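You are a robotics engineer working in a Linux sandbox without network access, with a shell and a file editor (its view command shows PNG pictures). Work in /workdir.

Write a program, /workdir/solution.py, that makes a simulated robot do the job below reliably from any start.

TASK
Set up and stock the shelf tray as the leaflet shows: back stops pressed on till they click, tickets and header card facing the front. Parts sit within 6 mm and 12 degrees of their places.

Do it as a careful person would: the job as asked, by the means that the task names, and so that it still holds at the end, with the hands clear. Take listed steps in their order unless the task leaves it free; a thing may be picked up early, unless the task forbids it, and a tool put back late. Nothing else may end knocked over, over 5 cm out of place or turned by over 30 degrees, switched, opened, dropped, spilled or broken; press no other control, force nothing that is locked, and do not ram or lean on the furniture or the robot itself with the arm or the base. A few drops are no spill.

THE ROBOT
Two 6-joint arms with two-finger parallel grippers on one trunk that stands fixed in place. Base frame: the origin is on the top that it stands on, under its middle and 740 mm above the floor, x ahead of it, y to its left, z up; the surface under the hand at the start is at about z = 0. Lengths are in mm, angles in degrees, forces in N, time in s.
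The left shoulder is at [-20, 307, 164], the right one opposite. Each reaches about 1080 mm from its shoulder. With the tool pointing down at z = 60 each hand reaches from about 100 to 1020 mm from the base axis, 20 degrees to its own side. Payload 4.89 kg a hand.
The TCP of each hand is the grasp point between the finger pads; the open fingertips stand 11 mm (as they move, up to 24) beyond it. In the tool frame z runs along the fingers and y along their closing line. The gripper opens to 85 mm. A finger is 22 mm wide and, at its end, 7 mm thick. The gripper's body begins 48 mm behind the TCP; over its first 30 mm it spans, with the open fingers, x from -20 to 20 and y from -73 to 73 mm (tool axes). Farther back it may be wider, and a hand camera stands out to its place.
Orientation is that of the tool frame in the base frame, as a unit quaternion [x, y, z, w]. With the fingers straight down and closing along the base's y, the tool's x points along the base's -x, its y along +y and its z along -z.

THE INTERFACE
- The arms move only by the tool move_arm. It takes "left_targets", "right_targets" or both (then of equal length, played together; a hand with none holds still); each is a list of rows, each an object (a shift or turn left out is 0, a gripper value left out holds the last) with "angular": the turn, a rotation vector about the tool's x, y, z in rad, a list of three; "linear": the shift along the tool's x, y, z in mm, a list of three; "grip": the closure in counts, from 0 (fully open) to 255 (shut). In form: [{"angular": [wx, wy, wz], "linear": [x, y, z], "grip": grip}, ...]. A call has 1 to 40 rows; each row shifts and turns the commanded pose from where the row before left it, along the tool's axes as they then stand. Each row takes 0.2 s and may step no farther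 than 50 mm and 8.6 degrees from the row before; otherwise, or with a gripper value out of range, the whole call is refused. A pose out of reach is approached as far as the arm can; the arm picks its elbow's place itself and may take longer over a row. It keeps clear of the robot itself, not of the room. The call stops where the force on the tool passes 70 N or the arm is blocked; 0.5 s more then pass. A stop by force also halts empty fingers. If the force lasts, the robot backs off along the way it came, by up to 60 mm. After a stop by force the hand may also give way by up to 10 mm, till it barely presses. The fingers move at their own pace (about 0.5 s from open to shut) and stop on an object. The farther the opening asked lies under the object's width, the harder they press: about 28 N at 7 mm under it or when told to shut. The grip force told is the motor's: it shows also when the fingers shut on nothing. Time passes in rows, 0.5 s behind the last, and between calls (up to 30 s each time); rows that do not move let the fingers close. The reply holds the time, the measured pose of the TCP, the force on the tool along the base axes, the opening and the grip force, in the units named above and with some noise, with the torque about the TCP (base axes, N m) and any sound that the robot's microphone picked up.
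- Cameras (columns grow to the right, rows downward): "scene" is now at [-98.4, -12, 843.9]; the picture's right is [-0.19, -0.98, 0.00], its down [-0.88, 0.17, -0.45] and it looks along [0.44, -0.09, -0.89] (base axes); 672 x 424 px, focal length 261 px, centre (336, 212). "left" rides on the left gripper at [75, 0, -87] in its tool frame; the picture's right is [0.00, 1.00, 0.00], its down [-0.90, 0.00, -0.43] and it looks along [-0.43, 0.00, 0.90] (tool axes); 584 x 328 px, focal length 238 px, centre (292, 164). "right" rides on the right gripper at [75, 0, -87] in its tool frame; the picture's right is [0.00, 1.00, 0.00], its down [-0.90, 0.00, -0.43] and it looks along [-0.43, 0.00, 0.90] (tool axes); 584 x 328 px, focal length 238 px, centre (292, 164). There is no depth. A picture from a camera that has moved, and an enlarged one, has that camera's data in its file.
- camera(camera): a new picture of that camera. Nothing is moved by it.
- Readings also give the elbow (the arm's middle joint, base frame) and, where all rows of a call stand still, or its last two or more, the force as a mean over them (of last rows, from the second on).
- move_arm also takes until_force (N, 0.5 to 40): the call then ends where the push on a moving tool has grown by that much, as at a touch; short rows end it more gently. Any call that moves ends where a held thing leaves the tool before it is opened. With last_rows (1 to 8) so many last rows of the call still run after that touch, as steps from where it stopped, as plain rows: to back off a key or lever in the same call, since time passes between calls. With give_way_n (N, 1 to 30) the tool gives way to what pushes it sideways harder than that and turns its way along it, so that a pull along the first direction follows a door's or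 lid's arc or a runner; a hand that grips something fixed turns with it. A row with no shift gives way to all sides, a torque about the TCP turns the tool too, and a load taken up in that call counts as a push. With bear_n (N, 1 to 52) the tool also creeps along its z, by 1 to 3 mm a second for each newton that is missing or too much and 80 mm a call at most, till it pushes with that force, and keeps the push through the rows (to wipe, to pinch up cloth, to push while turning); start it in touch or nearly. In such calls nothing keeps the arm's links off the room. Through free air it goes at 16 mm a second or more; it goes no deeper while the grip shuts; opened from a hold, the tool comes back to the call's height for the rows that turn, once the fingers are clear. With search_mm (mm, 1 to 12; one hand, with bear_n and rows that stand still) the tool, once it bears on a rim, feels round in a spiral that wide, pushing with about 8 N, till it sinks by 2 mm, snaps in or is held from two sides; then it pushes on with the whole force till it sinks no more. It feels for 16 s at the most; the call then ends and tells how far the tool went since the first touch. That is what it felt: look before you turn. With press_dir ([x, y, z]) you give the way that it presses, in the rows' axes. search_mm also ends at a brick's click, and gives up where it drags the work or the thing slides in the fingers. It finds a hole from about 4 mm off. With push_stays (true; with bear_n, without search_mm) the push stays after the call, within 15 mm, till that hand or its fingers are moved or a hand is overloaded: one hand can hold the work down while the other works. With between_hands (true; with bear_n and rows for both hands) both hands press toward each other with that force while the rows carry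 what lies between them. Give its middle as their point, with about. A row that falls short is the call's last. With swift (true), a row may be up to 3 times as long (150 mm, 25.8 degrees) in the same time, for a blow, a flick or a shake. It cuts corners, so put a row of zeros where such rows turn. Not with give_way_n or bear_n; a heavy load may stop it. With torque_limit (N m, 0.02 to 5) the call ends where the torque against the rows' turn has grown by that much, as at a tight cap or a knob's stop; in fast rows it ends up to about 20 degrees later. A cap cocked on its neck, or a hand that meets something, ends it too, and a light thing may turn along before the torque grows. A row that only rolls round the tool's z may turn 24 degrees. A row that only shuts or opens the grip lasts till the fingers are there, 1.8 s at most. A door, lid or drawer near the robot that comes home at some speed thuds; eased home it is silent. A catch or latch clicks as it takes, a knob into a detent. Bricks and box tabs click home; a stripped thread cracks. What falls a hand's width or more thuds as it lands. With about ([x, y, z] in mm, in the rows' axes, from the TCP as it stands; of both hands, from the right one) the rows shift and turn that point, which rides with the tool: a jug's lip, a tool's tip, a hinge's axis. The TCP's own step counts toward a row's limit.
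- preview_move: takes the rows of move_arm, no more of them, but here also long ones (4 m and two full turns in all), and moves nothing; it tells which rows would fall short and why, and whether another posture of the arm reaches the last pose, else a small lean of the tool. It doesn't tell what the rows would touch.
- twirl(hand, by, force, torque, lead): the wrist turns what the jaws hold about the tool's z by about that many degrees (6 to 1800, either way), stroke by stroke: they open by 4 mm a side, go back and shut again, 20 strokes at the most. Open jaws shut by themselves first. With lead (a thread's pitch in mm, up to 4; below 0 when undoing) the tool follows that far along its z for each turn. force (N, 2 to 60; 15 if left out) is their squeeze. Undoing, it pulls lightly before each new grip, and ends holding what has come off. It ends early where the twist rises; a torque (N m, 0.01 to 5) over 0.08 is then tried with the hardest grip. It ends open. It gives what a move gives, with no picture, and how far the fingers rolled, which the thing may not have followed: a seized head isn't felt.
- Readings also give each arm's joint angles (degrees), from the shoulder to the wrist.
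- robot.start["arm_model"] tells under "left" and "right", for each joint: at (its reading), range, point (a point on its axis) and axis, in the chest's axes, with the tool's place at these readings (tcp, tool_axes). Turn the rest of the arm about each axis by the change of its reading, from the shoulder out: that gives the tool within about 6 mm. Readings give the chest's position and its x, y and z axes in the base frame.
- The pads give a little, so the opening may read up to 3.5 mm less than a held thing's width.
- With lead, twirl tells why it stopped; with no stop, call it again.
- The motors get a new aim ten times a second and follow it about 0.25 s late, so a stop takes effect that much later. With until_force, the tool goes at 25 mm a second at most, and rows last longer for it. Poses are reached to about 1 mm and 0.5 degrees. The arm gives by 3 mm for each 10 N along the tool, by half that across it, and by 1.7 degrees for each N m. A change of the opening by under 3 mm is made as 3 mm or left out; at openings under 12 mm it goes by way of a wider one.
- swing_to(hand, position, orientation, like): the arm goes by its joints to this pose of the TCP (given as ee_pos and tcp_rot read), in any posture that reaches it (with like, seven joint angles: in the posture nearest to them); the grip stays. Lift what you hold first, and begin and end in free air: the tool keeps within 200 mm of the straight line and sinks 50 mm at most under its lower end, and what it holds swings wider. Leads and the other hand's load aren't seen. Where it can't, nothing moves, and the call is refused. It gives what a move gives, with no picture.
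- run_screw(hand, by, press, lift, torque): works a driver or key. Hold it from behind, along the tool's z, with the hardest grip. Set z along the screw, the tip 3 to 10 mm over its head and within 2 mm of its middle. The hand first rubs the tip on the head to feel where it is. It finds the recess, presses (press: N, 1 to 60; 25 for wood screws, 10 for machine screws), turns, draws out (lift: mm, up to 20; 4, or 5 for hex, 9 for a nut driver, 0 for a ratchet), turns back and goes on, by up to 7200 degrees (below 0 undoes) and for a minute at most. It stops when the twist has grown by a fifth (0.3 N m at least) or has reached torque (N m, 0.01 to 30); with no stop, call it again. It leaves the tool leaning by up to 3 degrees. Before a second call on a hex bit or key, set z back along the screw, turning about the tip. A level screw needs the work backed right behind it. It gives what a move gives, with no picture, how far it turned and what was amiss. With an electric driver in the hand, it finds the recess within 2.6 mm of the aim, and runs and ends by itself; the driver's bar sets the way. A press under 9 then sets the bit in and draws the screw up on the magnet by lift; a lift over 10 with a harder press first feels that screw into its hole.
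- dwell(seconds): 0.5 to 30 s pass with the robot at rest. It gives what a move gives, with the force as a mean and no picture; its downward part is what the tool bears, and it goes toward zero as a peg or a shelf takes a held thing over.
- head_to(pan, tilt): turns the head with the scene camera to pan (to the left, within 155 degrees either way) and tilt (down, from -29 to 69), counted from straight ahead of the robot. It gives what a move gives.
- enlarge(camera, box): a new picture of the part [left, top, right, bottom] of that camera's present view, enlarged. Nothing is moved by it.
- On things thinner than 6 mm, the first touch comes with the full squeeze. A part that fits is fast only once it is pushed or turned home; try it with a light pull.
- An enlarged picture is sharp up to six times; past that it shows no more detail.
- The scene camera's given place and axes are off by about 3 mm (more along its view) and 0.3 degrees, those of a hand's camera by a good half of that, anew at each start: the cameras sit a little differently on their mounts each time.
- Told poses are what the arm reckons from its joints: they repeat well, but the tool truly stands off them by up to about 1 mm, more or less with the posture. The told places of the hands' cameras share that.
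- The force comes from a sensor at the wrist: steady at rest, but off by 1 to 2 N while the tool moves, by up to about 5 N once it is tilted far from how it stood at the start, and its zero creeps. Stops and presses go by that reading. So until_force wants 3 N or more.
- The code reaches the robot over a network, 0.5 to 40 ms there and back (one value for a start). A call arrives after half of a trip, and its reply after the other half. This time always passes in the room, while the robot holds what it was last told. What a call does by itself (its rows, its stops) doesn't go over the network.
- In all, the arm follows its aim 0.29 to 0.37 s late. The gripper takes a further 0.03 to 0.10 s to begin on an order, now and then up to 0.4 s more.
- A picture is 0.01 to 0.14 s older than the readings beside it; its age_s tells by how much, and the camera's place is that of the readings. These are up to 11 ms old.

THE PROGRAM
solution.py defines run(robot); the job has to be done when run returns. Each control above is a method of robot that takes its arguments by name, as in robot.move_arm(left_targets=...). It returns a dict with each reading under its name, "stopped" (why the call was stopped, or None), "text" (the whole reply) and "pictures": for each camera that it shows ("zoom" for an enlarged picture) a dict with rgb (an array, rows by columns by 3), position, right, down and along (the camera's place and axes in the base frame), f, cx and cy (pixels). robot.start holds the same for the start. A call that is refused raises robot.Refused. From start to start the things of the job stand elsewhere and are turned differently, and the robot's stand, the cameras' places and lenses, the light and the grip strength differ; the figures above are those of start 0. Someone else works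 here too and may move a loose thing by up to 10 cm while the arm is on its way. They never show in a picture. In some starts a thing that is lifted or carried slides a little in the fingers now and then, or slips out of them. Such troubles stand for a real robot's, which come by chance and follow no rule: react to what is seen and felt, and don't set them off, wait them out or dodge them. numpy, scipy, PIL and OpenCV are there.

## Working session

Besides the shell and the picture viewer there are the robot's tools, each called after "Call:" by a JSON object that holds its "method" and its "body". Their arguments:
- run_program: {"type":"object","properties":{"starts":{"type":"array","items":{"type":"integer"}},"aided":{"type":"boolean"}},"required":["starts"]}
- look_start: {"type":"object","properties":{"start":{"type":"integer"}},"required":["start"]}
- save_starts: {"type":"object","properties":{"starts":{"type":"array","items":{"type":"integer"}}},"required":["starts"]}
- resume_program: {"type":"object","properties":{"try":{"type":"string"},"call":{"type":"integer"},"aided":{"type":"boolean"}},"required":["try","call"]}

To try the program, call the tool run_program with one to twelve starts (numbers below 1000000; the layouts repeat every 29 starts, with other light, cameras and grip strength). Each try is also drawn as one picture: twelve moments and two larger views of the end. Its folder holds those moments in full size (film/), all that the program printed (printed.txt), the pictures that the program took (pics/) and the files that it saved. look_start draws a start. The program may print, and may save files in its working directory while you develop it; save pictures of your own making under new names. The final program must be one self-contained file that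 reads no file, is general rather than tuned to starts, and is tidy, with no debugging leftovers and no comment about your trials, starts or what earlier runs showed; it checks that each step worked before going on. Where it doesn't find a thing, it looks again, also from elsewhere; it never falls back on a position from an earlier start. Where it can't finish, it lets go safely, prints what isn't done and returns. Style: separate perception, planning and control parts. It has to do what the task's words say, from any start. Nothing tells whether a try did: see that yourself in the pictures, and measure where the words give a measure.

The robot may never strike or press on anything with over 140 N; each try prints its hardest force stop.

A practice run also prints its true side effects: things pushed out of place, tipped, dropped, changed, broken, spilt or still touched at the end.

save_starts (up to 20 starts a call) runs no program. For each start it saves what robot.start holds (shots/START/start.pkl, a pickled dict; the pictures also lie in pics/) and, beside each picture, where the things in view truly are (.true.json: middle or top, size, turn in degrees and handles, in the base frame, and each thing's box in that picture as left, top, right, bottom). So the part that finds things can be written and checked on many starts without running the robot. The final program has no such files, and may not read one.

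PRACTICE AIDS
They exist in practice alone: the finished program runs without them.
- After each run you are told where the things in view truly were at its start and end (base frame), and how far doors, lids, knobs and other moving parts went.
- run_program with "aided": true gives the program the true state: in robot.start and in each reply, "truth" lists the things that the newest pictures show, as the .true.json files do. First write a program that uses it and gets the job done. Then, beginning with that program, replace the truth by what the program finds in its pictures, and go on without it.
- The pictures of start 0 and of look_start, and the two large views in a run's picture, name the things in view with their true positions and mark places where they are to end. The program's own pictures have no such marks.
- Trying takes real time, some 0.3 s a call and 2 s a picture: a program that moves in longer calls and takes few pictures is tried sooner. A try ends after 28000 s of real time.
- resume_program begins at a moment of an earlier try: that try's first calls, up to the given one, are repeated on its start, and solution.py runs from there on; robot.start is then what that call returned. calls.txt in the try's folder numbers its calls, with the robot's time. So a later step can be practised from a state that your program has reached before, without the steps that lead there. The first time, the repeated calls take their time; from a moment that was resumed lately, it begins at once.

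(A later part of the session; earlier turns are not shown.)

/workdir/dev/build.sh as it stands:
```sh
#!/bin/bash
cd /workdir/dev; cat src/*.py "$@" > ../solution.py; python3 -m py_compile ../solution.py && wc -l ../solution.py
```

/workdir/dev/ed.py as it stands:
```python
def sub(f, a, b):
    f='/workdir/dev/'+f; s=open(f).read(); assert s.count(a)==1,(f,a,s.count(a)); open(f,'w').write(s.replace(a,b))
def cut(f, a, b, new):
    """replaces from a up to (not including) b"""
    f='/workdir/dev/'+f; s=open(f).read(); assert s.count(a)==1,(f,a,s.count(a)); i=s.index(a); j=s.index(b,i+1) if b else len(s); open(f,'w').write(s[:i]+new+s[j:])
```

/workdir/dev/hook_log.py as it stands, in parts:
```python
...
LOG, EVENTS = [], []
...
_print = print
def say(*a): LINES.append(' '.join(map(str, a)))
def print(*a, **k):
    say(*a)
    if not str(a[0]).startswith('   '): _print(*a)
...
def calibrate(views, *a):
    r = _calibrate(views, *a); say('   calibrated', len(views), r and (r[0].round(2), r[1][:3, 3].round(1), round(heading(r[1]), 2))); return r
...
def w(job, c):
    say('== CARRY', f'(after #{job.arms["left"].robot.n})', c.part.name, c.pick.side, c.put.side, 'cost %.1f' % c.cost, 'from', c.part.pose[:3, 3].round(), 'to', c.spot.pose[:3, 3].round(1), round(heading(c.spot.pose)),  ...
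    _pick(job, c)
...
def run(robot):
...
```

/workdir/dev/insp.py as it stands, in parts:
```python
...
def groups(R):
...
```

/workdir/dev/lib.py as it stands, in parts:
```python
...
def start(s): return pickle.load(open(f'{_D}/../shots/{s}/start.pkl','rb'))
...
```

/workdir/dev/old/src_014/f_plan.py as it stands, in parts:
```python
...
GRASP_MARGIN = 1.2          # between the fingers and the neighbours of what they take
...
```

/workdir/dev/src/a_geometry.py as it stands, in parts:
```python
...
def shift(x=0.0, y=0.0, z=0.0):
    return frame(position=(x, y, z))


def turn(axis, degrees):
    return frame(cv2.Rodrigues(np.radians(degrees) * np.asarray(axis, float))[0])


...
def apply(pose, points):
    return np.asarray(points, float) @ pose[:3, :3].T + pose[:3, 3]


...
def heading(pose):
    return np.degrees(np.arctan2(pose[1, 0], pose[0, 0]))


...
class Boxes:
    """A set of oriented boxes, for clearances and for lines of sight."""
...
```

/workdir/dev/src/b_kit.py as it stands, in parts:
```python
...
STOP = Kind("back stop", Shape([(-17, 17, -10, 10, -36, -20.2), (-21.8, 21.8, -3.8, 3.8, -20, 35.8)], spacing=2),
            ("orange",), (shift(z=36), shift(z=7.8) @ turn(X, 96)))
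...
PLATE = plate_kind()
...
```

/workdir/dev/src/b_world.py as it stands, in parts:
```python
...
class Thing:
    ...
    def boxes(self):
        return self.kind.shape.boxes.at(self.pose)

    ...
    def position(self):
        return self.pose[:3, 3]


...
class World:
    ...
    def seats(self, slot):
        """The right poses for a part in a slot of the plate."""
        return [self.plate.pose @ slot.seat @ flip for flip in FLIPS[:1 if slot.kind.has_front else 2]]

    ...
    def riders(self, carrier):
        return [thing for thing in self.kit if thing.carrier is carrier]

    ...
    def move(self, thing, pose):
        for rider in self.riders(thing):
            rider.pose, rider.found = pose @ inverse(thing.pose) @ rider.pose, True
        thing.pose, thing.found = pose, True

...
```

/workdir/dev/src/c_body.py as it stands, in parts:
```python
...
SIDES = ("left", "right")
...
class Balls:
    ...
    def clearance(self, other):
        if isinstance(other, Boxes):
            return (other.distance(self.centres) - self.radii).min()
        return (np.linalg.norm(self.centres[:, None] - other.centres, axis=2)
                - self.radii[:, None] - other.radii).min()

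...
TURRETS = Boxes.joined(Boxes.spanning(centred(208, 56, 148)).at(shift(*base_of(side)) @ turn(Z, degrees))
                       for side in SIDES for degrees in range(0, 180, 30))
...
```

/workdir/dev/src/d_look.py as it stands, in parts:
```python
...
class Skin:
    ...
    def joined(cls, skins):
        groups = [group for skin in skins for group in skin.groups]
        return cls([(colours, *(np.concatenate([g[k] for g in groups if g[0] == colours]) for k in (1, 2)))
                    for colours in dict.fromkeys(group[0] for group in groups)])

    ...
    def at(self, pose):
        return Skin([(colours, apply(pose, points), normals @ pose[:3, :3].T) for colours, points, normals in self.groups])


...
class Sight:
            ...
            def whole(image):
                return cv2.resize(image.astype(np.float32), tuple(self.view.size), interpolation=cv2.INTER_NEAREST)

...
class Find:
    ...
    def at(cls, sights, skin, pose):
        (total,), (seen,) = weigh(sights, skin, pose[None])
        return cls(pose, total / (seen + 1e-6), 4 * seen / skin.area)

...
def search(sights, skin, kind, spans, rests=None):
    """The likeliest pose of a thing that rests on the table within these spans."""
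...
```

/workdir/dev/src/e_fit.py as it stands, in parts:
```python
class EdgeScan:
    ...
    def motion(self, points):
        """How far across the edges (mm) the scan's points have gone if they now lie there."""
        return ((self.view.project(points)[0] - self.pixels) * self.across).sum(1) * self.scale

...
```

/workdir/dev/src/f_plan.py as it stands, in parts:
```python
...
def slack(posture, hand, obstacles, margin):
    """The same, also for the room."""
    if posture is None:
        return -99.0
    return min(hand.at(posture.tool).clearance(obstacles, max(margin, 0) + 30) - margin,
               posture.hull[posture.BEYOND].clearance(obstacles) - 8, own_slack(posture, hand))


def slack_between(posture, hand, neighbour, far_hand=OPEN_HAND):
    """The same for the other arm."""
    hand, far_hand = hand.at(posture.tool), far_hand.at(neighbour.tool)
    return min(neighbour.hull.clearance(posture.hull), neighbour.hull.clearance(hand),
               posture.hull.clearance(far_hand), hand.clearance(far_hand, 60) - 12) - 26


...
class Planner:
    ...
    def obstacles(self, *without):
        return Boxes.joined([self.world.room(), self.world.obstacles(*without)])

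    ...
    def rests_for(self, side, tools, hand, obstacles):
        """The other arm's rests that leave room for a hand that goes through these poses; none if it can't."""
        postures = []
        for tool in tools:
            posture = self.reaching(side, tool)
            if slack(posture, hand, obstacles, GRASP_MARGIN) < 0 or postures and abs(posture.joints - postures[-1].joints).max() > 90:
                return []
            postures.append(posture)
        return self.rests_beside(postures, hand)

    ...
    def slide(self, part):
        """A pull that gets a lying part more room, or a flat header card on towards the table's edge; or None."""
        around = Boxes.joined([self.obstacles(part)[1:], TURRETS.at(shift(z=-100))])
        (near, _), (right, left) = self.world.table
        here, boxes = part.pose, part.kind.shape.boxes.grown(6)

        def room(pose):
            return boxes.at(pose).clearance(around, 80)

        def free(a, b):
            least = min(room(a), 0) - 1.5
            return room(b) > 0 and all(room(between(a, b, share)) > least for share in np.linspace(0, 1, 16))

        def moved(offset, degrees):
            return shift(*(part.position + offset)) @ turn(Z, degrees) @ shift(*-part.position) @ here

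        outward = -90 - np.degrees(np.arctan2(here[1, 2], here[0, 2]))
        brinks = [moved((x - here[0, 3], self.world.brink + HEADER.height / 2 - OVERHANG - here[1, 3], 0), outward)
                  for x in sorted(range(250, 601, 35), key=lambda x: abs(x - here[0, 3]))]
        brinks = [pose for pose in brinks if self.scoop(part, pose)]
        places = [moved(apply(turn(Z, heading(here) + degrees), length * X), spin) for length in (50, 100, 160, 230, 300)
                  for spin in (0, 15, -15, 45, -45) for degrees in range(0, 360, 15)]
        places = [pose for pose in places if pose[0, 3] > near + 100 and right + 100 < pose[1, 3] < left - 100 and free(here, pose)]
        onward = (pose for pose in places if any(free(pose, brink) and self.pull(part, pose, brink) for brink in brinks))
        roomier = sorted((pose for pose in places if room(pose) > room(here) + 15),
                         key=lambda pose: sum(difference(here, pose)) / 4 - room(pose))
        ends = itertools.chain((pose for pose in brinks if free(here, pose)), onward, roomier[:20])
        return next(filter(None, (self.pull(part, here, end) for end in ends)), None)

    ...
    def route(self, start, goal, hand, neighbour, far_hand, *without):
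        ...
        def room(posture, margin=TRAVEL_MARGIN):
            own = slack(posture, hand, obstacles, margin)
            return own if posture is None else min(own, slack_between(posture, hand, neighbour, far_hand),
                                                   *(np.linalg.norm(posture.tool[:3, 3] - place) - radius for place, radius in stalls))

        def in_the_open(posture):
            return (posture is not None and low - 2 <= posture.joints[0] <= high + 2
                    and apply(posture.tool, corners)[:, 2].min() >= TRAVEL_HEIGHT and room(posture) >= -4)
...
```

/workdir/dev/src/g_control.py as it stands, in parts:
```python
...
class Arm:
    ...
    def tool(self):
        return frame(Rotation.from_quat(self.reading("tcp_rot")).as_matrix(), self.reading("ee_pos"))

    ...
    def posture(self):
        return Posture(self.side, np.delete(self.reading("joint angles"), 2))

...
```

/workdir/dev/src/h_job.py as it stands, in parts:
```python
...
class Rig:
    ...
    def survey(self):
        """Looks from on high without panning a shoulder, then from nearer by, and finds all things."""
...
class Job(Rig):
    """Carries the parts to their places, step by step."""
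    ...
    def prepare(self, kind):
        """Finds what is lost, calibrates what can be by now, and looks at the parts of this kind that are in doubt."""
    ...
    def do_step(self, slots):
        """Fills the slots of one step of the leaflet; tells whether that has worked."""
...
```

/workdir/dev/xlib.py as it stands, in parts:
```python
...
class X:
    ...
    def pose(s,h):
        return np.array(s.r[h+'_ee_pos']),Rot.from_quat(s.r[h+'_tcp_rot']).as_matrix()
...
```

```bash
cd /workdir/dev; cat > hook_y.py <<'E'


def MAIN(job):
    spy = job.arms['left'].robot
    for name in ('scene','left','right'): job.cameras.whole[name]=job.cameras.robot.camera(camera=name)['pictures'][name]
    _s,_c=Job.slide,Job.scoop
    def sl(j,s): say('== SLIDE',s.part.name,s.side,s.part.position.round(),'to',(s.motion@s.part.pose)[:3,3].round(),round(heading(s.motion)),s.tool[:3,2].round(2));_s(j,s)
    Job.slide=sl
    Job.hunt=lambda j,v:None
    job.survey(); w=job.world
    T=[]
    for e in LOG:
        for t in e['truth'] or []:
            if t['name']=='back stop' and all(np.linalg.norm(np.array(u['centre'])-t['centre'])>10 for u in T): T.append(t)
    _print([(t['centre'],t['yaw'],t['tilt']) for t in T],[t.name for t in w.missing])
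    for side in SIDES: job.calibrate(side)
    for p,t in zip([p for p in w.kit if p.kind is STOP],T):
        p.pose,p.found=shift(*t['centre'])@turn(Z,t['yaw'])@turn(X,t['tilt']),True
        for slot in PLATE.slots[:3]:
            if np.linalg.norm(w.seats(slot)[0][:3,3]-t['centre'])<8: p.pose,p.carrier,p.slot=w.seats(slot)[0],w.plate,slot
        if abs(t['tilt'])>20: p.found=False
    print('done',job.do_step(PLATE.slots[:3]))
E
./build.sh hook_log.py hook_y.py
```

```text
2729 ../solution.py
```

Call:
{"method": "resume_program", "body": {"try": "043_start203", "call": 111, "aided": true}}

```text
start 203: the program ran to its end; ended at 646 s after 108 calls; force stops 0; side effects: none; picture: runs/051_start203/film.png
truly, at the start (base frame, mm): shelf tray plate middle [157.0, -218.0, 18.0], turned -24.0 degrees; lane divider middle [316.0, -29.0, 36.0], turned -3.0 degrees; lane divider middle [318.0, 5.0, 36.0], turned -3.0 degrees; lane divider middle [320.0, 39.0, 36.0], turned -3.0 degrees; lane divider middle [322.0, 73.0, 36.0], turned -3.0 degrees; front fence middle [492.0, -194.0, 26.0], turned -92.0 degrees; header card middle [484.0, -461.0, 73.0], turned -96.0 degrees; mini liner carton middle [653.0, -463.0, 44.0], turned -58.0 degrees; cotton swab carton middle [386.0, -596.0, 44.0], turned -171.0 degrees; green price ticket middle [274.0, -451.0, 24.0], turned -102.0 degrees; fabric plaster carton middle [391.0, -483.0, 44.0], turned 39.0 degrees; back stop middle [212.0, 74.0, 36.0], turned -88.0 degrees; back stop middle [368.0, 233.0, 36.0], turned -69.0 degrees; back stop middle [480.0, 139.0, 8.0], turned 132.0 degrees; card holder middle [484.0, -461.0, 20.0], turned -96.0 degrees; ticket holder middle [259.0,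 -524.0, 10.0], turned -102.0 degrees
truly, at the end (base frame, mm): shelf tray plate middle [157.0, -218.0, 18.0], turned -24.0 degrees; lane divider middle [316.0, -29.0, 36.0], turned -3.0 degrees; lane divider middle [318.0, 5.0, 36.0], turned -3.0 degrees; lane divider middle [320.0, 39.0, 36.0], turned -3.0 degrees; lane divider middle [322.0, 73.0, 36.0], turned -3.0 degrees; front fence middle [492.0, -194.0, 26.0], turned -92.0 degrees; header card middle [484.0, -461.0, 73.0], turned -96.0 degrees; mini liner carton middle [653.0, -463.0, 44.0], turned -58.0 degrees; purple price ticket middle [244.0, -597.0, 24.0], turned -102.0 degrees; cotton swab carton middle [386.0, -596.0, 44.0], turned -171.0 degrees; green price ticket middle [274.0, -451.0, 24.0], turned -102.0 degrees; fabric plaster carton middle [391.0, -483.0, 44.0], turned 39.0 degrees; red price ticket middle [259.0, -524.0, 24.0], turned -102.0 degrees; back stop middle [157.0, -218.0, 48.0], turned 156.0 degrees; back stop middle [89.0, -188.0, 48.0], turned -24.0 degrees; back stop middle [225.0, -248.0, 48.0], turned 156.0 degrees
[([157.0, -218.0, 48.0], 156.0, 0), ([89.0, -188.0, 48.0], -24.0, 0), ([631.0, 48.0, 9.0], -137.0, 93)] []
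done True
```

```bash
cd /workdir/dev; cat allfeas.sh; ./build.sh; awk 'length>130{print FILENAME": "FNR": "length}' src/*.py; python3 -m pyflakes ../solution.py 2>&1 | head; cat mc.py | cut -c1-200 | head -40
```

```text
#!/bin/bash
export OMP_NUM_THREADS=1 OPENBLAS_NUM_THREADS=1; cd /workdir/dev
echo ${@:-$(seq 0 28)} | tr ' ' '\n' | xargs -P2 -I{} sh -c '(timeout 200 python3 feas.py "[{}]" 2>&1 || echo {} BROKE) | tail -1' | sort -n | sed -E 's/wall[0-9]+ \[\[.*\]\]//' | cut -c1-170
2632 ../solution.py
src/c_body.py: 88: 131
src/f_plan.py: 372: 134
src/f_plan.py: 420: 132
src/f_plan.py: 445: 135
python3.13: No module named pyflakes
from feas import *
import signal
ORDER=[STOP,DIVIDER,FENCE,CARTON,TICKET,HEADER]
def scenario(n):
    rng=np.random.default_rng(n);s=n%29;w=world_of(s);st=start(s)
    now={h:upright(h,Posture(h,joints_of(st,h)).joints[0]) for h in SIDES}
    cy=Planner(w,now).tray_pull()
    if cy: w.move(w.plate,cy.spot.pose)
    kind=ORDER[rng.choice(5,p=np.array([5,4,1,3,3])/16)]
    slots=[q for q in PLATE.slots if q.kind is kind];k=rng.integers(len(slots))
    if kind in (CARTON,TICKET): slots=[slots[i] for i in rng.permutation(3)]
    for q in [q for q in PLATE.slots if ORDER.index(q.kind)<ORDER.index(kind)]+slots[:k]:
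        c=[p for p in w.loose_parts if p.kind is q.kind and p.colour==q.colour];p=c[rng.integers(len(c))]
        vars(p).update(vars(Spot(w.plate.pose@q.seat,w.plate,q)))
    c=[p for p in w.loose_parts if p.kind is kind and p.colour==slots[k].colour];p=c[rng.integers(len(c))]
    ob=w.obstacles(p);ob=Boxes.joined([ob,TURRETS.grown(np.array([-26,-7,200]))]);(x0,x1),(y0,y1)=w.table;mode=rng.choice(3,p=(0.5,0.3,0.2))
    for _ in range(3000):
        xy=p.position[:2]+rng.normal(0,(50,130,70)[mode],2)+(mode==2)*rng.uniform()*(w.plate.position-p.position)[:2]
        ways=lying_ways(kind);ways=ways[2:] if kind is STOP else ways
        T=shift(*xy)@turn(Z,rng.uniform(0,360))@ways[rng.integers(len(ways))]
        B=kind.shape.boxes.at(T);C=B.corners().reshape(-1,3)
        if B.clearance(ob)>0.5 and C[:,0].min()>x0 and C[:,0].max()<x1-10 and C[:,1].min()>y0 and C[:,1].max()<y1: break
    vars(p).update(vars(Spot(T)))
    for h in SIDES:
        P=Planner(w,now)
        if P.rests[h]: now[h]=min(P.rests[h],key=lambda r:abs(r.joints[0]-now[h].joints[0]))
    return s,w,now,p,slots
def solve(w,now,p,slots):
    txt='';barred=[]
    for n in range(16):
        empty=w.open_slots(slots)
        if w.in_place(p) or not p.carrier is None and p.carrier.kind in HOLDERS: return True,txt
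        if not empty: return True,txt
        P=Planner(w,now,barred);cy=P.next_carry(empty)
        if cy is None:
            sl=P.slide(p)
            if not sl: return False,txt+' NONE'
            p.pose=sl.motion@p.pose;txt+=f'[S{sl.side[0]}{sl.tool[2,2]:.1f}]';continue
        if not P.passable(cy): txt+='X';barred.append((cy.pick.side,cy.pick.tool));continue
        b=Posture.reaching(cy.put.side,shift(z=40)@cy.put.tool)
```

```bash
cd /workdir/dev; sed -n 86,90p src/c_body.py; python3 - <<'E'
from ed import *
sub('src/f_plan.py','''            if slack(posture, hand, obstacles, GRASP_MARGIN) < 0 or postures and abs(posture.joints - postures[-1].joints).max() > 90:
                return []
''','''            if (slack(posture, hand, obstacles, GRASP_MARGIN) < 0
                    or postures and abs(posture.joints - postures[-1].joints).max() > 90):
                return []
''')
sub('src/f_plan.py','''        places = [pose for pose in places if pose[0, 3] > near + 100 and right + 100 < pose[1, 3] < left - 100 and free(here, pose)]
''','''        places = [pose for pose in places
                  if pose[0, 3] > near + 100 and right + 100 < pose[1, 3] < left - 100 and free(here, pose)]
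''')
sub('src/f_plan.py','''            own = slack(posture, hand, obstacles, margin)
            return own if posture is None else min(own, slack_between(posture, hand, neighbour, far_hand),
                                                   *(np.linalg.norm(posture.tool[:3, 3] - place) - radius for place, radius in stalls))
''','''            own = slack(posture, hand, obstacles, margin)
            if posture is None:
                return own
            return min(own, slack_between(posture, hand, neighbour, far_hand),
                       *(np.linalg.norm(posture.tool[:3, 3] - place) - radius for place, radius in stalls))
''')
E
time ./allfeas.sh | cut -c1-110
```

```text
    SPHERES = link_spheres()
    ROOT, SHOULDER, BEYOND, FOREARM, WRIST = slice(0, 23), slice(5, 11), slice(11, None), slice(27, 37), slice(40, None)
    HULL_RADII = np.maximum(SPHERES.radii, np.repeat((71, 0, 81.5, 93, 0, 68, 0), (3, 7, 10, 3, 4, 23, 5)))     # the links' covers

    def __init__(self, side, joints):
0  r2r3l12>r2 r3r3r3r2 l8 r6>r5>r3l3l4 l21>l6l12>l6l17>l5 l8+ 31s
1  l12>l2lH18l12>l2 l3r3l3l2 l2 r2l2r3 l4l4l4 r2 25s
2  l2l2r3 l3l3r3r2 l1 r2r3r3 l5l6l7 r2 15s
3  l2l2rH17 r3r3r3r2 l2 l14>l15>r2l2l4 r3r3r3 r2 16s
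4  l2lH16l12>l2 l3l3l3l2 r1 r2r2l4 l2r2l4 r3 18s
5  l2l5l12>l2 l3r4r4r5 l2 r2r2r3 l3l4l4 r2 16s
6  l2l2l12>l2 r4r4r4r4+ r2 r7>l2r3l3 r3r4r4 r2 19s
7  l2l2l2 r3r3r3r2 r2 r2r2r3 l5l8r10>r2 r2 16s
8  l2l2r16>l2 l8l3l3l2 l2 l2l2r2 l3l3l3 l2 19s
9  r2r3l12>l2 l3l3l3r2 l1 r2r2l2 l6l6l7 r2 17s
10  l12>l2l12>l2l23>l12>l2 l3l2l12l10 l2 l9>l2l3r2 r3r4l5 r2 42s
11  l2r4l19>l2 l3l2l3l2 r2 r11>r2r2l2 l3l3l4 r2 18s
12  r2r2r2 r3r3r3r2 r2 r8>r2r2r3 r4r5r5 r2 12s
13  l2lH16l12>l2 l5l3l5l3 l2 l2r3l3 l2r2l3 l2 23s
14  l2l13>l2lH22 l3l3l3l2 r1 l2l3r3 l4l4l4 l1 30s
15  l2l4l12>l2 l3l3l3l2 l2 l11>l2l3r3 l5r5r5 r2 27s
16  l2r3l21>l2 l3l2l3l2 r2 l2r2r3 r4l5r5 r2 23s
17  l2r3lH18 l3l3l3l2 r2 r14>r2r3r3 l4l4r4 r2 23s
18  l2l2l13>l2 l3l3l3l2 l1 r2l2l2 r2l4l8 r2 18s
19  l2l5l12>l2 l3l4l4l3 l2 r2l2l3 r4r4r4 l2 22s
20  l2l12>l2l12>l2 l3l3l3l2 l2 r2r2r3 r3r3r3 l2 18s
21  l2l2l12>l2 l3l3l3l2 l2 l2l3r3 r2l2l3 l2 13s
22  l2l12>l2l12>l2 l3l2r4r3 r2 r2r3r3 l4r4l5 r3 22s
23  l11>l2rH22lH16 l3l2l3l2 l2 r2l3r3 l3l3l4 r2 32s
24  l2l2l12>l2 r3l3l3l2 r2 r2l2r3 l3l4l4 r2 18s
25  r2r3lH16 l3r3r3r2 l2 r2r2r3 l4r12>r3l10>r3 r2 20s
26  l2lH17l13>l3 l3l3l3l4 l2 l10>l3r3r3 l3l3r5 l2 26s
27  pullr[30.  0.] l2l2l12>l2 l3l2l3l2 r2 r8>r2r2r2 r3l4l9>l3 r2 20s
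28  l2l12>l2l12>l2 l6r3r3r2 l2 r8>r2r2r2 r3l5l5 r2 19s
real	5m20.432s
user	10m28.817s
sys	0m1.701s
```

```bash
cd /workdir/dev; python3 - <<'E'
from ed import *
sub('src/c_body.py','''    HULL_RADII = np.maximum(SPHERES.radii, np.repeat((71, 0, 81.5, 93, 0, 68, 0), (3, 7, 10, 3, 4, 23, 5)))     # the links' covers
''','''    HULL_RADII = np.maximum(SPHERES.radii, np.repeat((71, 0, 81.5, 93, 0, 68, 0), (3, 7, 10, 3, 4, 23, 5)))   # with the covers
''')
E
./build.sh; cd ../runs; cat 0[34]*/printed.txt | grep Setback | sed -E 's/(purple|green|red) //' | cut -c1-90 | sort | uniq -c | sort -rn; grep -l "wasn't where" 0[34]*/printed.txt; ls -d 0[34]* | wc -l; df -h /workdir | tail -1
```

```text
2636 ../solution.py
     20 Setback: there is no way on with the back stop.
     19 Setback: the right arm didn't get through: it fell short.
     17 Setback: the fingers met something beside the back stop.
     14 Setback: there is no way for the left arm.
      8 Setback: the back stop slipped out of the fingers.
      7 Setback: the carton slipped out of the fingers.
      4 Setback: the divider slipped out of the fingers.
      3 Setback: the ticket slipped out of the fingers.
      3 Setback: the fence slipped out of the fingers.
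      2 Setback: there is no room for the fingers at the ticket.
      2 Setback: the header card slipped out of the fingers.
      2 Setback: the divider wasn't where it had been.
      1 Setback: there is no room for the fingers at the carton.
      1 Setback: there is no room for the fingers at the back stop.
      1 Setback: the left arm didn't get through: stopped in row 3 (left hand): the force on the t
      1 Setback: the left arm didn't get through: it fell short.
      1 Setback: the header card wasn't where it had been.
      1 Setback: the header card didn't go into its place.
      1 <run_path>.Setback: the left arm didn't get through: it fell short
      1     raise Setback(f"the {self.side} arm didn't get through: {stopped or 'it fell short'}")
031_start78/printed.txt
037_start170/printed.txt
043_start211/printed.txt
79
/dev/vda        252G  6.2G   76G   8% /
```

```bash
cd /workdir/dev; cat > hook_y.py <<'E'


def MAIN(job):
    rng = np.random.default_rng(int(abs(job.arms['left'].robot.start['left_ee_pos'][0]) * 10))
    _step = Job.do_step
    plate_at = rng.choice([0, 1, 3, 4, 5])
    count = [0]
    def fake(thing):
        w = job.world; group = [thing] + w.riders(thing)
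        others = Boxes.joined([w.obstacles(*group), TURRETS.at(shift(z=-100))])
        for _ in range(300):
            off = apply(turn(Z, rng.uniform(0, 360)), rng.uniform(20, 100) * X)
            M = shift(*(thing.position + off)) @ turn(Z, rng.uniform(-20, 20)) @ shift(*-thing.position)
            if thing.boxes.at(M).clearance(others) > 25 and (thing.position + off)[0] > 130:
                w.move(thing, M @ thing.pose)
                if thing is w.plate: job.sightings = {k: M @ v for k, v in job.sightings.items()}
                print('FAKE', thing.name, off.round()[:2]); return
    def step(j, slots):
        w = job.world; k = slots[0].kind
        if count[0] < 6:
            job.prepare(k)
            p = [p for p in w.loose_parts if p.kind is k]; p = p[rng.integers(len(p))]
            fake(w.plate if count[0] == plate_at else p.carrier or p)
        count[0] += 1
        return _step(j, slots)
    Job.do_step = step
    job.run()
E
./build.sh hook_log.py hook_y.py
```

```text
2738 ../solution.py
```

Call:
{"method": "run_program", "body": {"starts": [171,175,180], "aided": true}}

```text
start 171: the program ran to its end; ended at 1342 s after 462 calls; force stops 0; side effects: none; picture: runs/052_start171/film.png
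truly, at the start (base frame, mm): shelf tray plate middle [222.0, 199.0, 18.0], turned 147.0 degrees; lane divider middle [313.0, 399.0, 36.0], turned 0.0 degrees; lane divider middle [313.0, 433.0, 36.0], turned 0.0 degrees; lane divider middle [313.0, 467.0, 36.0], turned 0.0 degrees; lane divider middle [313.0, 501.0, 36.0], turned 0.0 degrees; front fence middle [458.0, 188.0, 26.0], turned -90.0 degrees; header card middle [528.0, -74.0, 73.0], turned -88.0 degrees; mini liner carton middle [192.0, -180.0, 44.0], turned -133.0 degrees; purple price ticket middle [278.0, -203.0, 24.0], turned -94.0 degrees; cotton swab carton middle [431.0, -90.0, 44.0], turned -111.0 degrees; green price ticket middle [289.0, -53.0, 24.0], turned -94.0 degrees; fabric plaster carton middle [104.0, -8.0, 44.0], turned 128.0 degrees; red price ticket middle [284.0, -128.0, 24.0], turned -94.0 degrees; back stop middle [201.0, 613.0, 8.0], turned -152.0 degrees; back stop middle [304.0, 633.0, 36.0], turned -110.0 degrees; back stop middle [466.0, 515.0, 8.0], turned -70.0 degrees
truly, at the end (base frame, mm): shelf tray plate middle [222.0, 199.0, 18.0], turned 147.0 degrees; lane divider middle [311.0, 132.0, 40.0], turned 57.0 degrees; lane divider middle [249.0, 173.0, 40.0], turned 57.0 degrees; lane divider middle [187.0, 213.0, 40.0], turned 57.0 degrees; lane divider middle [125.0, 253.0, 40.0], turned -123.0 degrees; front fence middle [257.0, 252.0, 30.0], turned -33.0 degrees; header card middle [176.0, 130.0, 77.0], turned 147.0 degrees; mini liner carton middle [302.0, 187.0, 56.0], turned -33.0 degrees; purple price ticket middle [331.0, 231.0, 28.0], turned 147.0 degrees; cotton swab carton middle [241.0, 227.0, 56.0], turned -33.0 degrees; green price ticket middle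 [269.0, 271.0, 28.0], turned 147.0 degrees; fabric plaster carton middle [178.0, 268.0, 56.0], turned 146.0 degrees; red price ticket middle [206.0, 311.0, 28.0], turned 147.0 degrees; back stop middle [160.0, 239.0, 48.0], turned -33.0 degrees; back stop middle [284.0, 159.0, 48.0], turned 147.0 degrees; back stop middle [222.0, 199.0, 48.0], turned 147.0 degrees
FAKE back stop [-10.  38.]
FAKE plate [-54. -56.]
Setback: the plate wasn't where it had been.
FAKE fence holder [-19.  29.]
Setback: the fence wasn't where it had been.
FAKE red carton [ 71. -37.]
FAKE ticket holder [-35.  34.]
Setback: the green ticket wasn't where it had been.
FAKE header card holder [ 47. -56.]
Setback: the header card wasn't where it had been.
The tray is set up and stocked.

start 175: the program ran to its end; ended at 998 s after 333 calls; force stops 0; side effects: none; picture: runs/052_start175/film.png
truly, at the start (base frame, mm): shelf tray plate middle [304.0, -9.0, 18.0], turned 176.0 degrees; lane divider middle [235.0, 187.0, 36.0], turned 17.0 degrees; lane divider middle [225.0, 219.0, 36.0], turned 17.0 degrees; lane divider middle [215.0, 251.0, 36.0], turned 17.0 degrees; lane divider middle [205.0, 284.0, 36.0], turned 17.0 degrees; front fence middle [503.0, -3.0, 26.0], turned -88.0 degrees; header card middle [603.0, -267.0, 73.0], turned -57.0 degrees; purple price ticket middle [225.0, -304.0, 24.0], turned -58.0 degrees; cotton swab carton middle [451.0, -197.0, 44.0], turned 142.0 degrees; green price ticket middle [145.0, -177.0, 24.0], turned -58.0 degrees; fabric plaster carton middle [357.0, -216.0, 44.0], turned -172.0 degrees; red price ticket middle [185.0, -241.0, 24.0], turned -58.0 degrees; back stop middle [294.0, 416.0, 8.0], turned -46.0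 degrees; back stop middle [382.0, 315.0, 8.0], turned -177.0 degrees; back stop middle [497.0, 328.0, 8.0], turned 146.0 degrees; shelf tray leaflet middle [673.0, 88.0, 133.0], turned -86.0 degrees
truly, at the end (base frame, mm): shelf tray plate middle [304.0, -9.0, 18.0], turned 176.0 degrees; lane divider middle [193.0, -9.0, 40.0], turned -94.0 degrees; lane divider middle [340.0, -19.0, 40.0], turned 86.0 degrees; lane divider middle [414.0, -24.0, 40.0], turned 86.0 degrees; lane divider middle [266.0, -14.0, 40.0], turned 86.0 degrees; front fence middle [503.0, -3.0, 26.0], turned -88.0 degrees; header card middle [603.0, -267.0, 73.0], turned -57.0 degrees; mini liner carton middle [255.0, -505.0, 44.0], turned 4.0 degrees; purple price ticket middle [225.0, -304.0, 24.0], turned -58.0 degrees; cotton swab carton middle [451.0, -197.0, 44.0], turned 142.0 degrees; green price ticket middle [145.0, -177.0, 24.0], turned -58.0 degrees; fabric plaster carton middle [357.0, -216.0, 44.0], turned -172.0 degrees; red price ticket middle [185.0, -241.0, 24.0], turned -58.0 degrees; back stop middle [378.0, -14.0, 48.0], turned -4.0 degrees; back stop middle [304.0, -9.0, 48.0], turned 176.0 degrees; back stop middle [230.0, -4.0, 48.0], turned 176.0 degrees
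FAKE back stop [-3. 81.]
Setback: the back stop wasn't where it had been.
FAKE divider holder [-4. 36.]
Setback: the divider wasn't where it had been.
Setback: the divider wasn't where it had been.
FAKE fence holder [12. 20.]
Setback: the fence wasn't where it had been.
Setback: the fence wasn't where it had been.
Not in place: fence, purple carton, green carton, red carton, purple ticket, green ticket, red ticket, header card

start 180: the program ran to its end; ended at 1702 s after 623 calls; force stops 0; side effects: none; picture: runs/052_start180/film.png
truly, at the start (base frame, mm): shelf tray plate middle [295.0, 49.0, 18.0], turned 73.0 degrees; lane divider middle [237.0, 266.0, 36.0], turned 8.0 degrees; lane divider middle [232.0, 300.0, 36.0], turned 8.0 degrees; lane divider middle [228.0, 334.0, 36.0], turned 8.0 degrees; lane divider middle [223.0, 367.0, 36.0], turned 8.0 degrees; front fence middle [496.0, 19.0, 26.0], turned -100.0 degrees; header card middle [404.0, -289.0, 73.0], turned -98.0 degrees; mini liner carton middle [86.0, -65.0, 44.0], turned -134.0 degrees; purple price ticket middle [278.0, -352.0, 24.0], turned -92.0 degrees; cotton swab carton middle [579.0, -286.0, 44.0], turned 130.0 degrees; green price ticket middle [284.0, -202.0, 24.0], turned -92.0 degrees; fabric plaster carton middle [197.0, -285.0, 44.0], turned -144.0 degrees; red price ticket middle [281.0, -277.0, 24.0], turned -92.0 degrees; back stop middle [367.0, 322.0, 36.0], turned -127.0 degrees; back stop middle [344.0, 450.0, 36.0], turned -72.0 degrees; back stop middle [502.0, 447.0, 8.0], turned 102.0 degrees
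truly, at the end (base frame, mm): shelf tray plate middle [295.0, 49.0, 18.0], turned 73.0 degrees; lane divider middle [255.0, -54.0, 40.0], turned -17.0 degrees; lane divider middle [298.0, 87.0, 40.0], turned -17.0 degrees; lane divider middle [276.0, 16.0, 40.0], turned -18.0 degrees; lane divider middle [320.0, 158.0, 40.0], turned -18.0 degrees; header card middle [51.0, 189.0, 2.0], turned 79.0 degrees; mini liner carton middle [304.0, -31.0, 56.0], turned -107.0 degrees; purple price ticket middle [355.0, -47.0, 28.0], turned 73.0 degrees; cotton swab carton middle [327.0, 39.0, 56.0], turned 72.0 degrees; green price ticket middle [377.0, 23.0, 28.0], turned 73.0 degrees; fabric plaster carton middle [349.0, 110.0, 56.0], turned -107.0 degrees; red price ticket middle [400.0, 94.0, 28.0], turned 73.0 degrees; back stop middle [295.0, 49.0, 48.0], turned -107.0 degrees; back stop middle [273.0, -22.0, 48.0], turned -107.0 degrees; back stop middle [317.0, 120.0, 48.0], turned 73.0 degrees; divider holder middle [231.0, 325.0, 10.0], turned 4.0 degrees
FAKE back stop [ 87. -20.]
Setback: the back stop wasn't where it had been.
FAKE divider holder [36. 16.]
Setback: the divider wasn't where it had been.
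Setback: the divider wasn't where it had been.
Setback: the divider wasn't where it had been.
FAKE fence holder [-44. -31.]
Setback: the fence wasn't where it had been.
FAKE purple carton [ 54. -69.]
Setback: the purple carton wasn't where it had been.
FAKE ticket holder [-15. -47.]
Setback: the green ticket wasn't where it had been.
FAKE plate [-34. -10.]
Not in place: header card
```

```bash
cd /workdir/runs/052_start175; awk '/FAKE divider holder/{f=1} f' trace.txt | grep -vE '^#' | cut -c1-175 | grep -E 'FAKE|Setback|search|holder|fence|fallen' | head -60
```

```text
FAKE divider holder [-4. 36.]
   fit measure<measure_round<size_up<pick<carry_out<step divider holder [213.9 266.3   0. ] -151.47 moved [1.9 4.2] 2.9 sup 0.15 419 [0.52 0.43 0.51]
   presence measure_round<size_up<pick<carry_out<step divider holder 0.32/0.67
   fit measure<measure_round<size_up<pick<carry_out<step divider holder [209.4 267.8   0. ] -160.44 moved [5.2 0.9] -6.1 sup 0.19 434 [0.47 0.3  0.42]
   presence measure_round<size_up<pick<carry_out<step divider holder 0.39/0.92
   fit measure<measure_round<size_up<pick<carry_out<step divider holder [214.9 268.7   0. ] -149.57 moved [-0.1  2.5] 4.8 sup 0.15 505 [0.48 0.33 0.4 ]
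   presence measure_round<size_up<pick<carry_out<step divider holder 0.38/0.88
   fit measure<measure_round<size_up<pick<carry_out<step divider holder [209.7 267.4   0. ] -159.55 moved [5.1 1.4] -5.2 sup 0.18 540 [0.45 0.3  0.43]
   presence measure_round<size_up<pick<carry_out<step divider holder 0.01/0.91
   fit measure<measure_round<find_again<retry<size_up<pick<carry_out divider holder [208.3 269.7   0. ] -159.92 moved [ 5.4 -1.3] -5.6 sup 0.21 1777 [0.36 0.21 0.29]
   presence measure_round<find_again<retry<size_up<pick<carry_out<step divider holder 0.31/3.06
   search divider [263.  53.   2.] 11 1.00/0.01
   fallen divider 3 [233.4 188.1  35.4] up [ 0.01 -0.02  1.  ] head -163 None sup 0.50
Setback: the divider wasn't where it had been.
   fit measure<measure_round<size_up<pick<carry_out<step divider holder [207.7 274.8   0. ] -156.02 moved [ 3.7 -6.1] -1.7 sup 0.17 648 [0.48 0.27 0.35]
   presence measure_round<size_up<pick<carry_out<step divider holder 0.67/1.35
   fit measure<measure_round<find_again<retry<size_up<pick<carry_out fence holder [501.7  -3.1   0. ] -88.53 moved [ 1.7 -2.3] -0.2 sup 0.49 662 [0.45 0.18 0.15]
   search divider [272.  -8.   2.] 34 0.00/0.00
   fallen divider 3 [340.1   3.2  46.9] up [-0.01 -0.12  0.99] head 86 None sup 0.47
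Setback: the divider wasn't where it had been.
FAKE fence holder [12. 20.]
== CARRY (after #280) fence right right cost 2.0 from [513.  17.  26.] to [307.3  53.1  30. ] 176 plate grasp [ 0.  0. 24.] [ 0.  0. -1.] 4.0
   fit measure<measure_round<size_up<pick<carry_out<step fence holder [508.6  17.1   0. ] -93.38 moved [ 0.  -4.7] 1.5 sup 0.20 111 [5.94 0.74 0.57]
   presence measure_round<size_up<pick<carry_out<step fence holder 0.48/0.67
   fit size_up<pick<carry_out<step fence [503.4  17.5  26. ] -89.85 moved [-0.  -9.8] 5.0 sup 0.29 79 [6.99 0.84 0.64]
   fit measure<measure_round<find_again<retry<size_up<pick<carry_out fence holder [508.2  15.7   0. ] -92.69 moved [ 1.4 -4.9] 2.2 sup 0.16 848 [1.28 0.33 0.24]
   presence measure_round<find_again<retry<size_up<pick<carry_out<step fence holder 0.34/2.82
   search fence [729. 273.   2.] 0 0.00/0.00
   fallen fence 2 [762.9 297.1  16.7] up [ 0.63 -0.34  0.7 ] head -122 None sup 0.07
   search fence [ 775. -327.    2.] 166 0.92/0.01
   search fence [-65. 338.   2.] 0 0.00/0.00
   search fence [-65. 338.   2.] 0 0.00/0.00
   search fence [  41. -714.    2.] 0 0.92/0.57
Setback: the fence wasn't where it had been.
== CARRY (after #306) fence right left cost 23.5 from [  41. -714.    2.] to [306.2  54.8  30. ] -4 plate grasp [56. 24.  0.] [-0.42 -0.91  0.  ] 36.0
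   fit size_up<pick<carry_out<step fence [  41.3 -718.4    2. ] -0.08 moved [ 0. -0.] 0.0 sup 0.28 104 [4.79 0.42 0.4 ]
   search fence [-302. -650.    2.] -60 0.00/0.00
   fallen fence 3 [ -53.2 -374.2  106. ] up [-0.4   0.57  0.71] head -83 None sup 0.11
   search fence [ -65. -110.    2.] 0 0.00/0.00
   search fence [ -65. -110.    2.] 0 0.00/0.00
   search fence [ -65. -110.    2.] 0 0.00/0.00
   search fence [-65. 514.   2.] 0 0.00/0.00
   search fence [769. -92.   2.] 3 0.98/0.58
Setback: the fence wasn't where it had been.
Not in place: fence, purple carton, green carton, red carton, purple ticket, green ticket, red ticket, header card
```

```bash
cd /workdir/runs/052_start180; awk '/FAKE plate/{f=1} f' trace.txt | grep -vE 'look_from' | cut -c1-175 | head -50
```

```text
FAKE plate [-34. -10.]
== CARRY (after #552) header card right right cost 2.4 from [ 405. -290.   73.] to [188.   79.1  77. ] 61 plate grasp [ 0.  0. 61.] [ 0.  0. -1.] 4.0
#555 t1483 r travel<pick<carry_out<step [405.0, -289.4, 224.8] F[-0.8, -1.1, 0.3] T[0.13, -0.12, 0.02] g16.9/0.1  
   fit measure<measure_round<size_up<pick<carry_out<step header card holder [ 404.3 -288.8    0. ] -97.7 moved [ 0.3 -0.3] 0.0 sup 0.47 182 [0.63 0.38 0.33]
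   fit size_up<pick<carry_out<step header card [ 404.2 -288.7   73. ] -97.61 moved [-1.3 -1.1] 0.3 sup 0.85 86 [0.6  0.21 0.2 ]
   fit measure<size_up<pick<carry_out<step header card [ 404.5 -288.8   73. ] -97.62 moved [-1.2 -0.9] 0.3 sup 0.75 232 [0.19 0.14 0.14]
   presence size_up<pick<carry_out<step header card 1.00/0.13
#558 t1488 r feel<grip<pick<carry_out<step [404.6, -288.7, 132.8] F[-0.5, -0.7, 0.3] T[0.08, -0.07, 0.03] g16.9/0.1  
#559 t1489 r set_gap<take_hold<grip<pick<carry_out<step [404.6, -288.7, 132.9] F[-0.4, -0.7, 0.7] T[0.1, 0.01, 0.03] g4.0/27.1  
#560 t1491 r move_by<pick<carry_out<step [404.2, -288.9, 163.0] F[1.0, -1.0, -1.2] T[0.13, 0.08, 0.01] g4.0/27.1  
#561 t1498 r travel<put<carry_out<step [188.0, 79.1, 226.1] F[0.1, -0.9, 0.3] T[0.13, 0.02, 0.02] g4.0/27.3  
   fit take_aim<put<carry_out<step plate [265.8  42.1   0. ] 61.34 moved [ 4.7 -2. ] -0.1 sup 0.43 203 [0.44 0.4  0.39]
   fit take_aim<put<carry_out<step plate [262.5  39.8   0. ] 61.19 moved [ 1.1 -0.2] -0.3 sup 0.27 363 [0.39 0.43 0.33]
#563 t1502 r feel<touch<touch<lower<put<carry_out<step [192.3, 82.0, 172.1] F[-0.4, -1.1, 0.0] T[0.14, -0.06, 0.02] g4.0/27.2  
#564 t1506 r feel<touch<touch<lower<put<carry_out<step [191.3, 81.6, 153.6] F[-0.8, -0.8, -0.2] T[0.1, -0.12, 0.04] g4.0/27.2 TOUCH20 
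   short 16.8 [-0.4  0.1] [-0.1 -0.5  0.1]
#565 t1508 r move_by<touch<touch<feel_slide<lower<put<carry_out [191.6, 82.3, 184.3] F[0.2, -1.0, -0.3] T[0.14, 0.02, 0.0] g4.0/26.8  
#566 t1509 r feel<touch<touch<feel_slide<lower<put<carry_out [196.1, 80.3, 179.4] F[-0.2, -0.9, 0.1] T[0.13, -0.03, 0.03] g4.0/27.2  
#567 t1515 r feel<touch<touch<feel_slide<lower<put<carry_out [195.6, 79.9, 155.5] F[-2.1, -2.5, 7.2] T[0.14, -0.19, 0.03] g4.0/27.0  
   short -5.3 [-0.  -0.2] [-0.3 -0.4 -0. ]
#568 t1516 r move_by<touch<touch<lower<put<carry_out<step [195.6, 80.2, 167.3] F[-0.1, -1.2, -0.6] T[0.15, -0.02, 0.01] g4.0/26.7  
#569 t1517 r feel<touch<touch<lower<put<carry_out<step [191.9, 81.8, 163.7] F[-0.2, -0.3, -0.7] T[0.04, -0.04, 0.05] g4.0/27.2  
#570 t1524 r feel<touch<touch<lower<put<carry_out<step [191.5, 83.7, 131.8] F[-2.3, 0.2, 3.2] T[0.1, 0.13, 0.31] g4.0/27.3  
   short -5.0 [0.7 1.7] [0.6 0.2 0.4]
#571 t1525 r set_gap<let_go<put<carry_out<step [191.5, 83.7, 131.8] F[-0.9, -1.1, 0.7] T[0.15, -0.14, 0.04] g14.0/0.1  
#572 t1528 r move_by<put<carry_out<step [192.1, 82.7, 209.5] F[-0.5, -1.4, 0.9] T[0.19, -0.09, 0.0] g14.0/0.1  
   fit measure<read_print<prepare<step header card [192.2  82.7  77. ] 61.42 moved [0.3 0. ] 0.1 sup 0.03 153 [0.95 4.47 2.82]
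   fit measure<read_print<prepare<step header card [190.3  89.   77. ] 59.34 moved [4.9 4.7] -2.0 sup 0.08 159 [0.51 0.74 0.67]
   fit measure<read_print<prepare<step header card [186.7  85.4  77. ] 64.84 moved [0.  6.1] 3.5 sup 0.10 126 [1.62 0.42 0.65]
   fit measure<read_print<prepare<step header card [187.2  82.9  77. ] 62.86 moved [-1.9  4.5] 1.5 sup 0.11 132 [0.88 0.44 0.66]
   fit measure<read_print<prepare<step header card [192.1  82.6  77. ] 60.37 moved [0.2 0. ] -1.0 sup 0.10 184 [0.66 1.33 1.12]
   fit measure<read_print<prepare<step header card [188.7  78.7  77. ] 62.42 moved [-4.9  1.1] 1.1 sup 0.12 178 [0.67 1.09 1.02]
   fit measure<measure_round<find_again<read_print<prepare<step plate [268.   46.6   0. ] 59.38 moved [4.9 0.2] -2.0 sup 0.33 1831 [0.19 0.18 0.13]
   search header card [126. 128.   2.] -115 0.96/4.48
   fallen header card 3 [126.6 124.4   2. ] up [-0.91  0.42 -0.  ] head 65 None sup 0.69
#599 t1613 l travel<slide<work_free<step [-21.6, 106.3, 686.0] F[0.3, 0.6, 0.5] T[-0.07, 0.05, 0.0] g85.3/0.0  
#600 t1620 r travel<slide<work_free<step [127.2, 125.1, 111.6] F[-0.6, -0.8, 0.5] T[0.11, -0.09, 0.03] g64.1/0.1  
   fit measure<slide<work_free<step header card [125.7 124.6   2. ] 64.53 moved [-0.3  0. ] 0.0 sup 0.74 154 [0.27 0.37 0.3 ]
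#602 t1624 r feel<slide<work_free<step [126.6, 125.4, 36.7] F[-0.5, -1.0, -0.2] T[0.14, -0.09, 0.04] g64.1/0.0  
#603 t1627 r feel<slide<work_free<step [126.5, 125.2, 21.7] F[-0.4, -0.4, 1.0] T[0.08, -0.09, 0.04] g64.4/0.1 TOUCH11 
#604 t1631 r slide<work_free<step [50.5, 190.2, 22.4] F[-0.5, -0.7, 9.5] T[-0.04, 0.02, 0.04] g61.2/2.8  
#605 t1633 r slide<work_free<step [50.4, 189.5, 79.1] F[-0.6, -0.4, 0.6] T[0.06, -0.1, 0.0] g63.7/0.0  
   fit measure<measure_round<find_again<slide<work_free<step divider holder [230.4 326.4   0. ] 5.26 moved [1.9 8.1] -2.2 sup 0.38 916 [0.42 0.25 0.32]
   search header card [ 50. 192.   2.] 80 0.96/4.82
   fallen header card 3 [ 51.6 188.9   2. ] up [-0.98  0.18 -0.  ] head 80 None sup 0.68
   fit measure<read_print<prepare<step header card [ 50.8 188.7   2. ] 79.55 moved [-0.4 -0. ] 0.0 sup 0.63 161 [0.27 0.17 0.15]
   print header card 1 votes 3 head 80 up -0.00
Not in place: header card
```

```bash
cd /workdir/runs; cat > /tmp/st.py <<'E'
import glob,re,numpy as np,collections
aim=collections.defaultdict(list);pres=[];shorts=collections.defaultdict(list);sz=collections.defaultdict(list)
for f in sorted(glob.glob('0[34]*/trace.txt')):
    L=open(f).read().split('\n');cur=None;first=True
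    for i,l in enumerate(L):
        m=re.match(r'== CARRY \(after #\d+\) (?:purple |green |red )?(.*?) (left|right) ',l)
        if m: cur=m.group(1);first=True
        m=re.match(r'   fit take_aim\S* (.*?) \[.*sup ([\d.]+) (\d+)',l)
        if m and first: aim[(cur,m.group(1))].append((float(m.group(2)),int(m.group(3)),f[:12]));first=False
        m=re.match(r'   presence measure_round<(\w+)\S* (.*?) (-?[\d.]+)/([\d.]+)',l)
        if m:
            s=re.search(r'sup ([\d.]+) (\d+)',L[i-1]);pres.append((m.group(2),m.group(1),float(m.group(3)),float(m.group(4)),s.groups(),f[:12]))
        m=re.match(r'   short (-?[\d.]+)',l)
        if m: shorts[cur].append((float(m.group(1)),f[:12],'feel_slide' in L[i-1]))
        m=re.match(r'   fit measure<measure_round<size_up\S* (.*?holder) \[.*sup ([\d.]+) (\d+)',l)
        if m and m.group(1).startswith(cur): sz[cur].append((float(m.group(2)),int(m.group(3))))
for k,v in aim.items(): v.sort();print(k,len(v),'med',v[len(v)//2][:2],[x[:2] for x in v[:5]])
print(len(pres));
for p in sorted((p for p in pres if p[3]>0.15),key=lambda p:p[2])[:25]: print(p)
for k,v in shorts.items(): v.sort();print(k,len(v),[(x[0],x[2]) for x in v[:6]])
for k,v in sz.items(): v.sort();print(k,len(v),v[len(v)//2],v[:6])
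E
python3 /tmp/st.py
```

```text
('back stop', 'plate') 108 med (0.75, 930) [(0.61, 931), (0.62, 1102), (0.63, 1101), (0.65, 895), (0.65, 929)]
('divider', 'plate') 136 med (0.76, 945) [(0.62, 1066), (0.63, 870), (0.63, 995), (0.64, 1058), (0.65, 881)]
('fence', 'plate') 34 med (0.75, 772) [(0.62, 750), (0.67, 797), (0.67, 812), (0.68, 817), (0.69, 796)]
('carton', 'plate') 102 med (0.75, 523) [(0.61, 736), (0.63, 623), (0.64, 530), (0.66, 525), (0.66, 661)]
('ticket', 'plate') 101 med (0.72, 580) [(0.54, 575), (0.55, 549), (0.56, 465), (0.56, 579), (0.57, 507)]
('header card', 'plate') 32 med (0.76, 390) [(0.64, 367), (0.67, 365), (0.68, 365), (0.69, 350), (0.71, 362)]
('ticket', 'divider holder') 16 med (0.44, 505) [(0.36, 376), (0.37, 519), (0.38, 522), (0.39, 298), (0.39, 371)]
28
('header card holder', 'size_up', 0.76, 0.33, ('0.29', '106'), '037_start162')
('header card holder', 'size_up', 0.77, 0.59, ('0.29', '222'), '037_start159')
('header card holder', 'size_up', 0.82, 0.49, ('0.29', '237'), '030_start59/')
('divider holder', 'size_up', 0.84, 0.38, ('0.29', '223'), '037_start170')
('divider holder', 'size_up', 0.9, 0.76, ('0.28', '508'), '032_start79/')
('divider holder', 'size_up', 0.9, 0.58, ('0.26', '394'), '037_start170')
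('divider holder', 'size_up', 0.91, 0.72, ('0.29', '387'), '033_start90/')
('divider holder', 'size_up', 0.91, 0.69, ('0.27', '423'), '037_start166')
('ticket holder', 'size_up', 0.97, 1.07, ('0.30', '255'), '037_start159')
('header card holder', 'size_up', 1.0, 0.42, ('0.27', '111'), '032_start79/')
('header card holder', 'size_up', 1.0, 0.45, ('0.28', '98'), '036_start158')
('header card holder', 'size_up', 1.0, 0.4, ('0.21', '102'), '037_start166')
back stop 249 [(-3.6, False), (-0.5, False), (-0.4, False), (-0.4, False), (-0.3, False), (-0.3, False)]
divider 329 [(-2.0, False), (-1.9, True), (-1.6, True), (-1.6, True), (-1.5, False), (-1.4, False)]
fence 164 [(-2.2, True), (-2.1, True), (-1.8, False), (-1.7, True), (-1.6, False), (-1.4, True)]
carton 196 [(-0.4, False), (-0.4, False), (-0.2, False), (-0.2, False), (-0.1, False), (-0.1, False)]
ticket 223 [(-2.9, True), (-2.7, True), (-1.1, True), (-0.8, False), (-0.5, False), (-0.5, False)]
header card 197 [(-9.5, True), (-8.9, True), (-8.8, True), (-8.7, True), (-8.6, True), (-8.5, True)]
divider 218 (0.42, 473) [(0.34, 401), (0.35, 399), (0.35, 434), (0.35, 436), (0.35, 457), (0.35, 501)]
fence 55 (0.44, 135) [(0.39, 134), (0.39, 135), (0.39, 135), (0.39, 137), (0.4, 134), (0.4, 141)]
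ticket 162 (0.48, 308) [(0.31, 308), (0.36, 333), (0.37, 292), (0.37, 292), (0.38, 77), (0.39, 320)]
header card 56 (0.44, 182) [(0.32, 182), (0.34, 181), (0.36, 179), (0.37, 113), (0.37, 277), (0.39, 111)]
```

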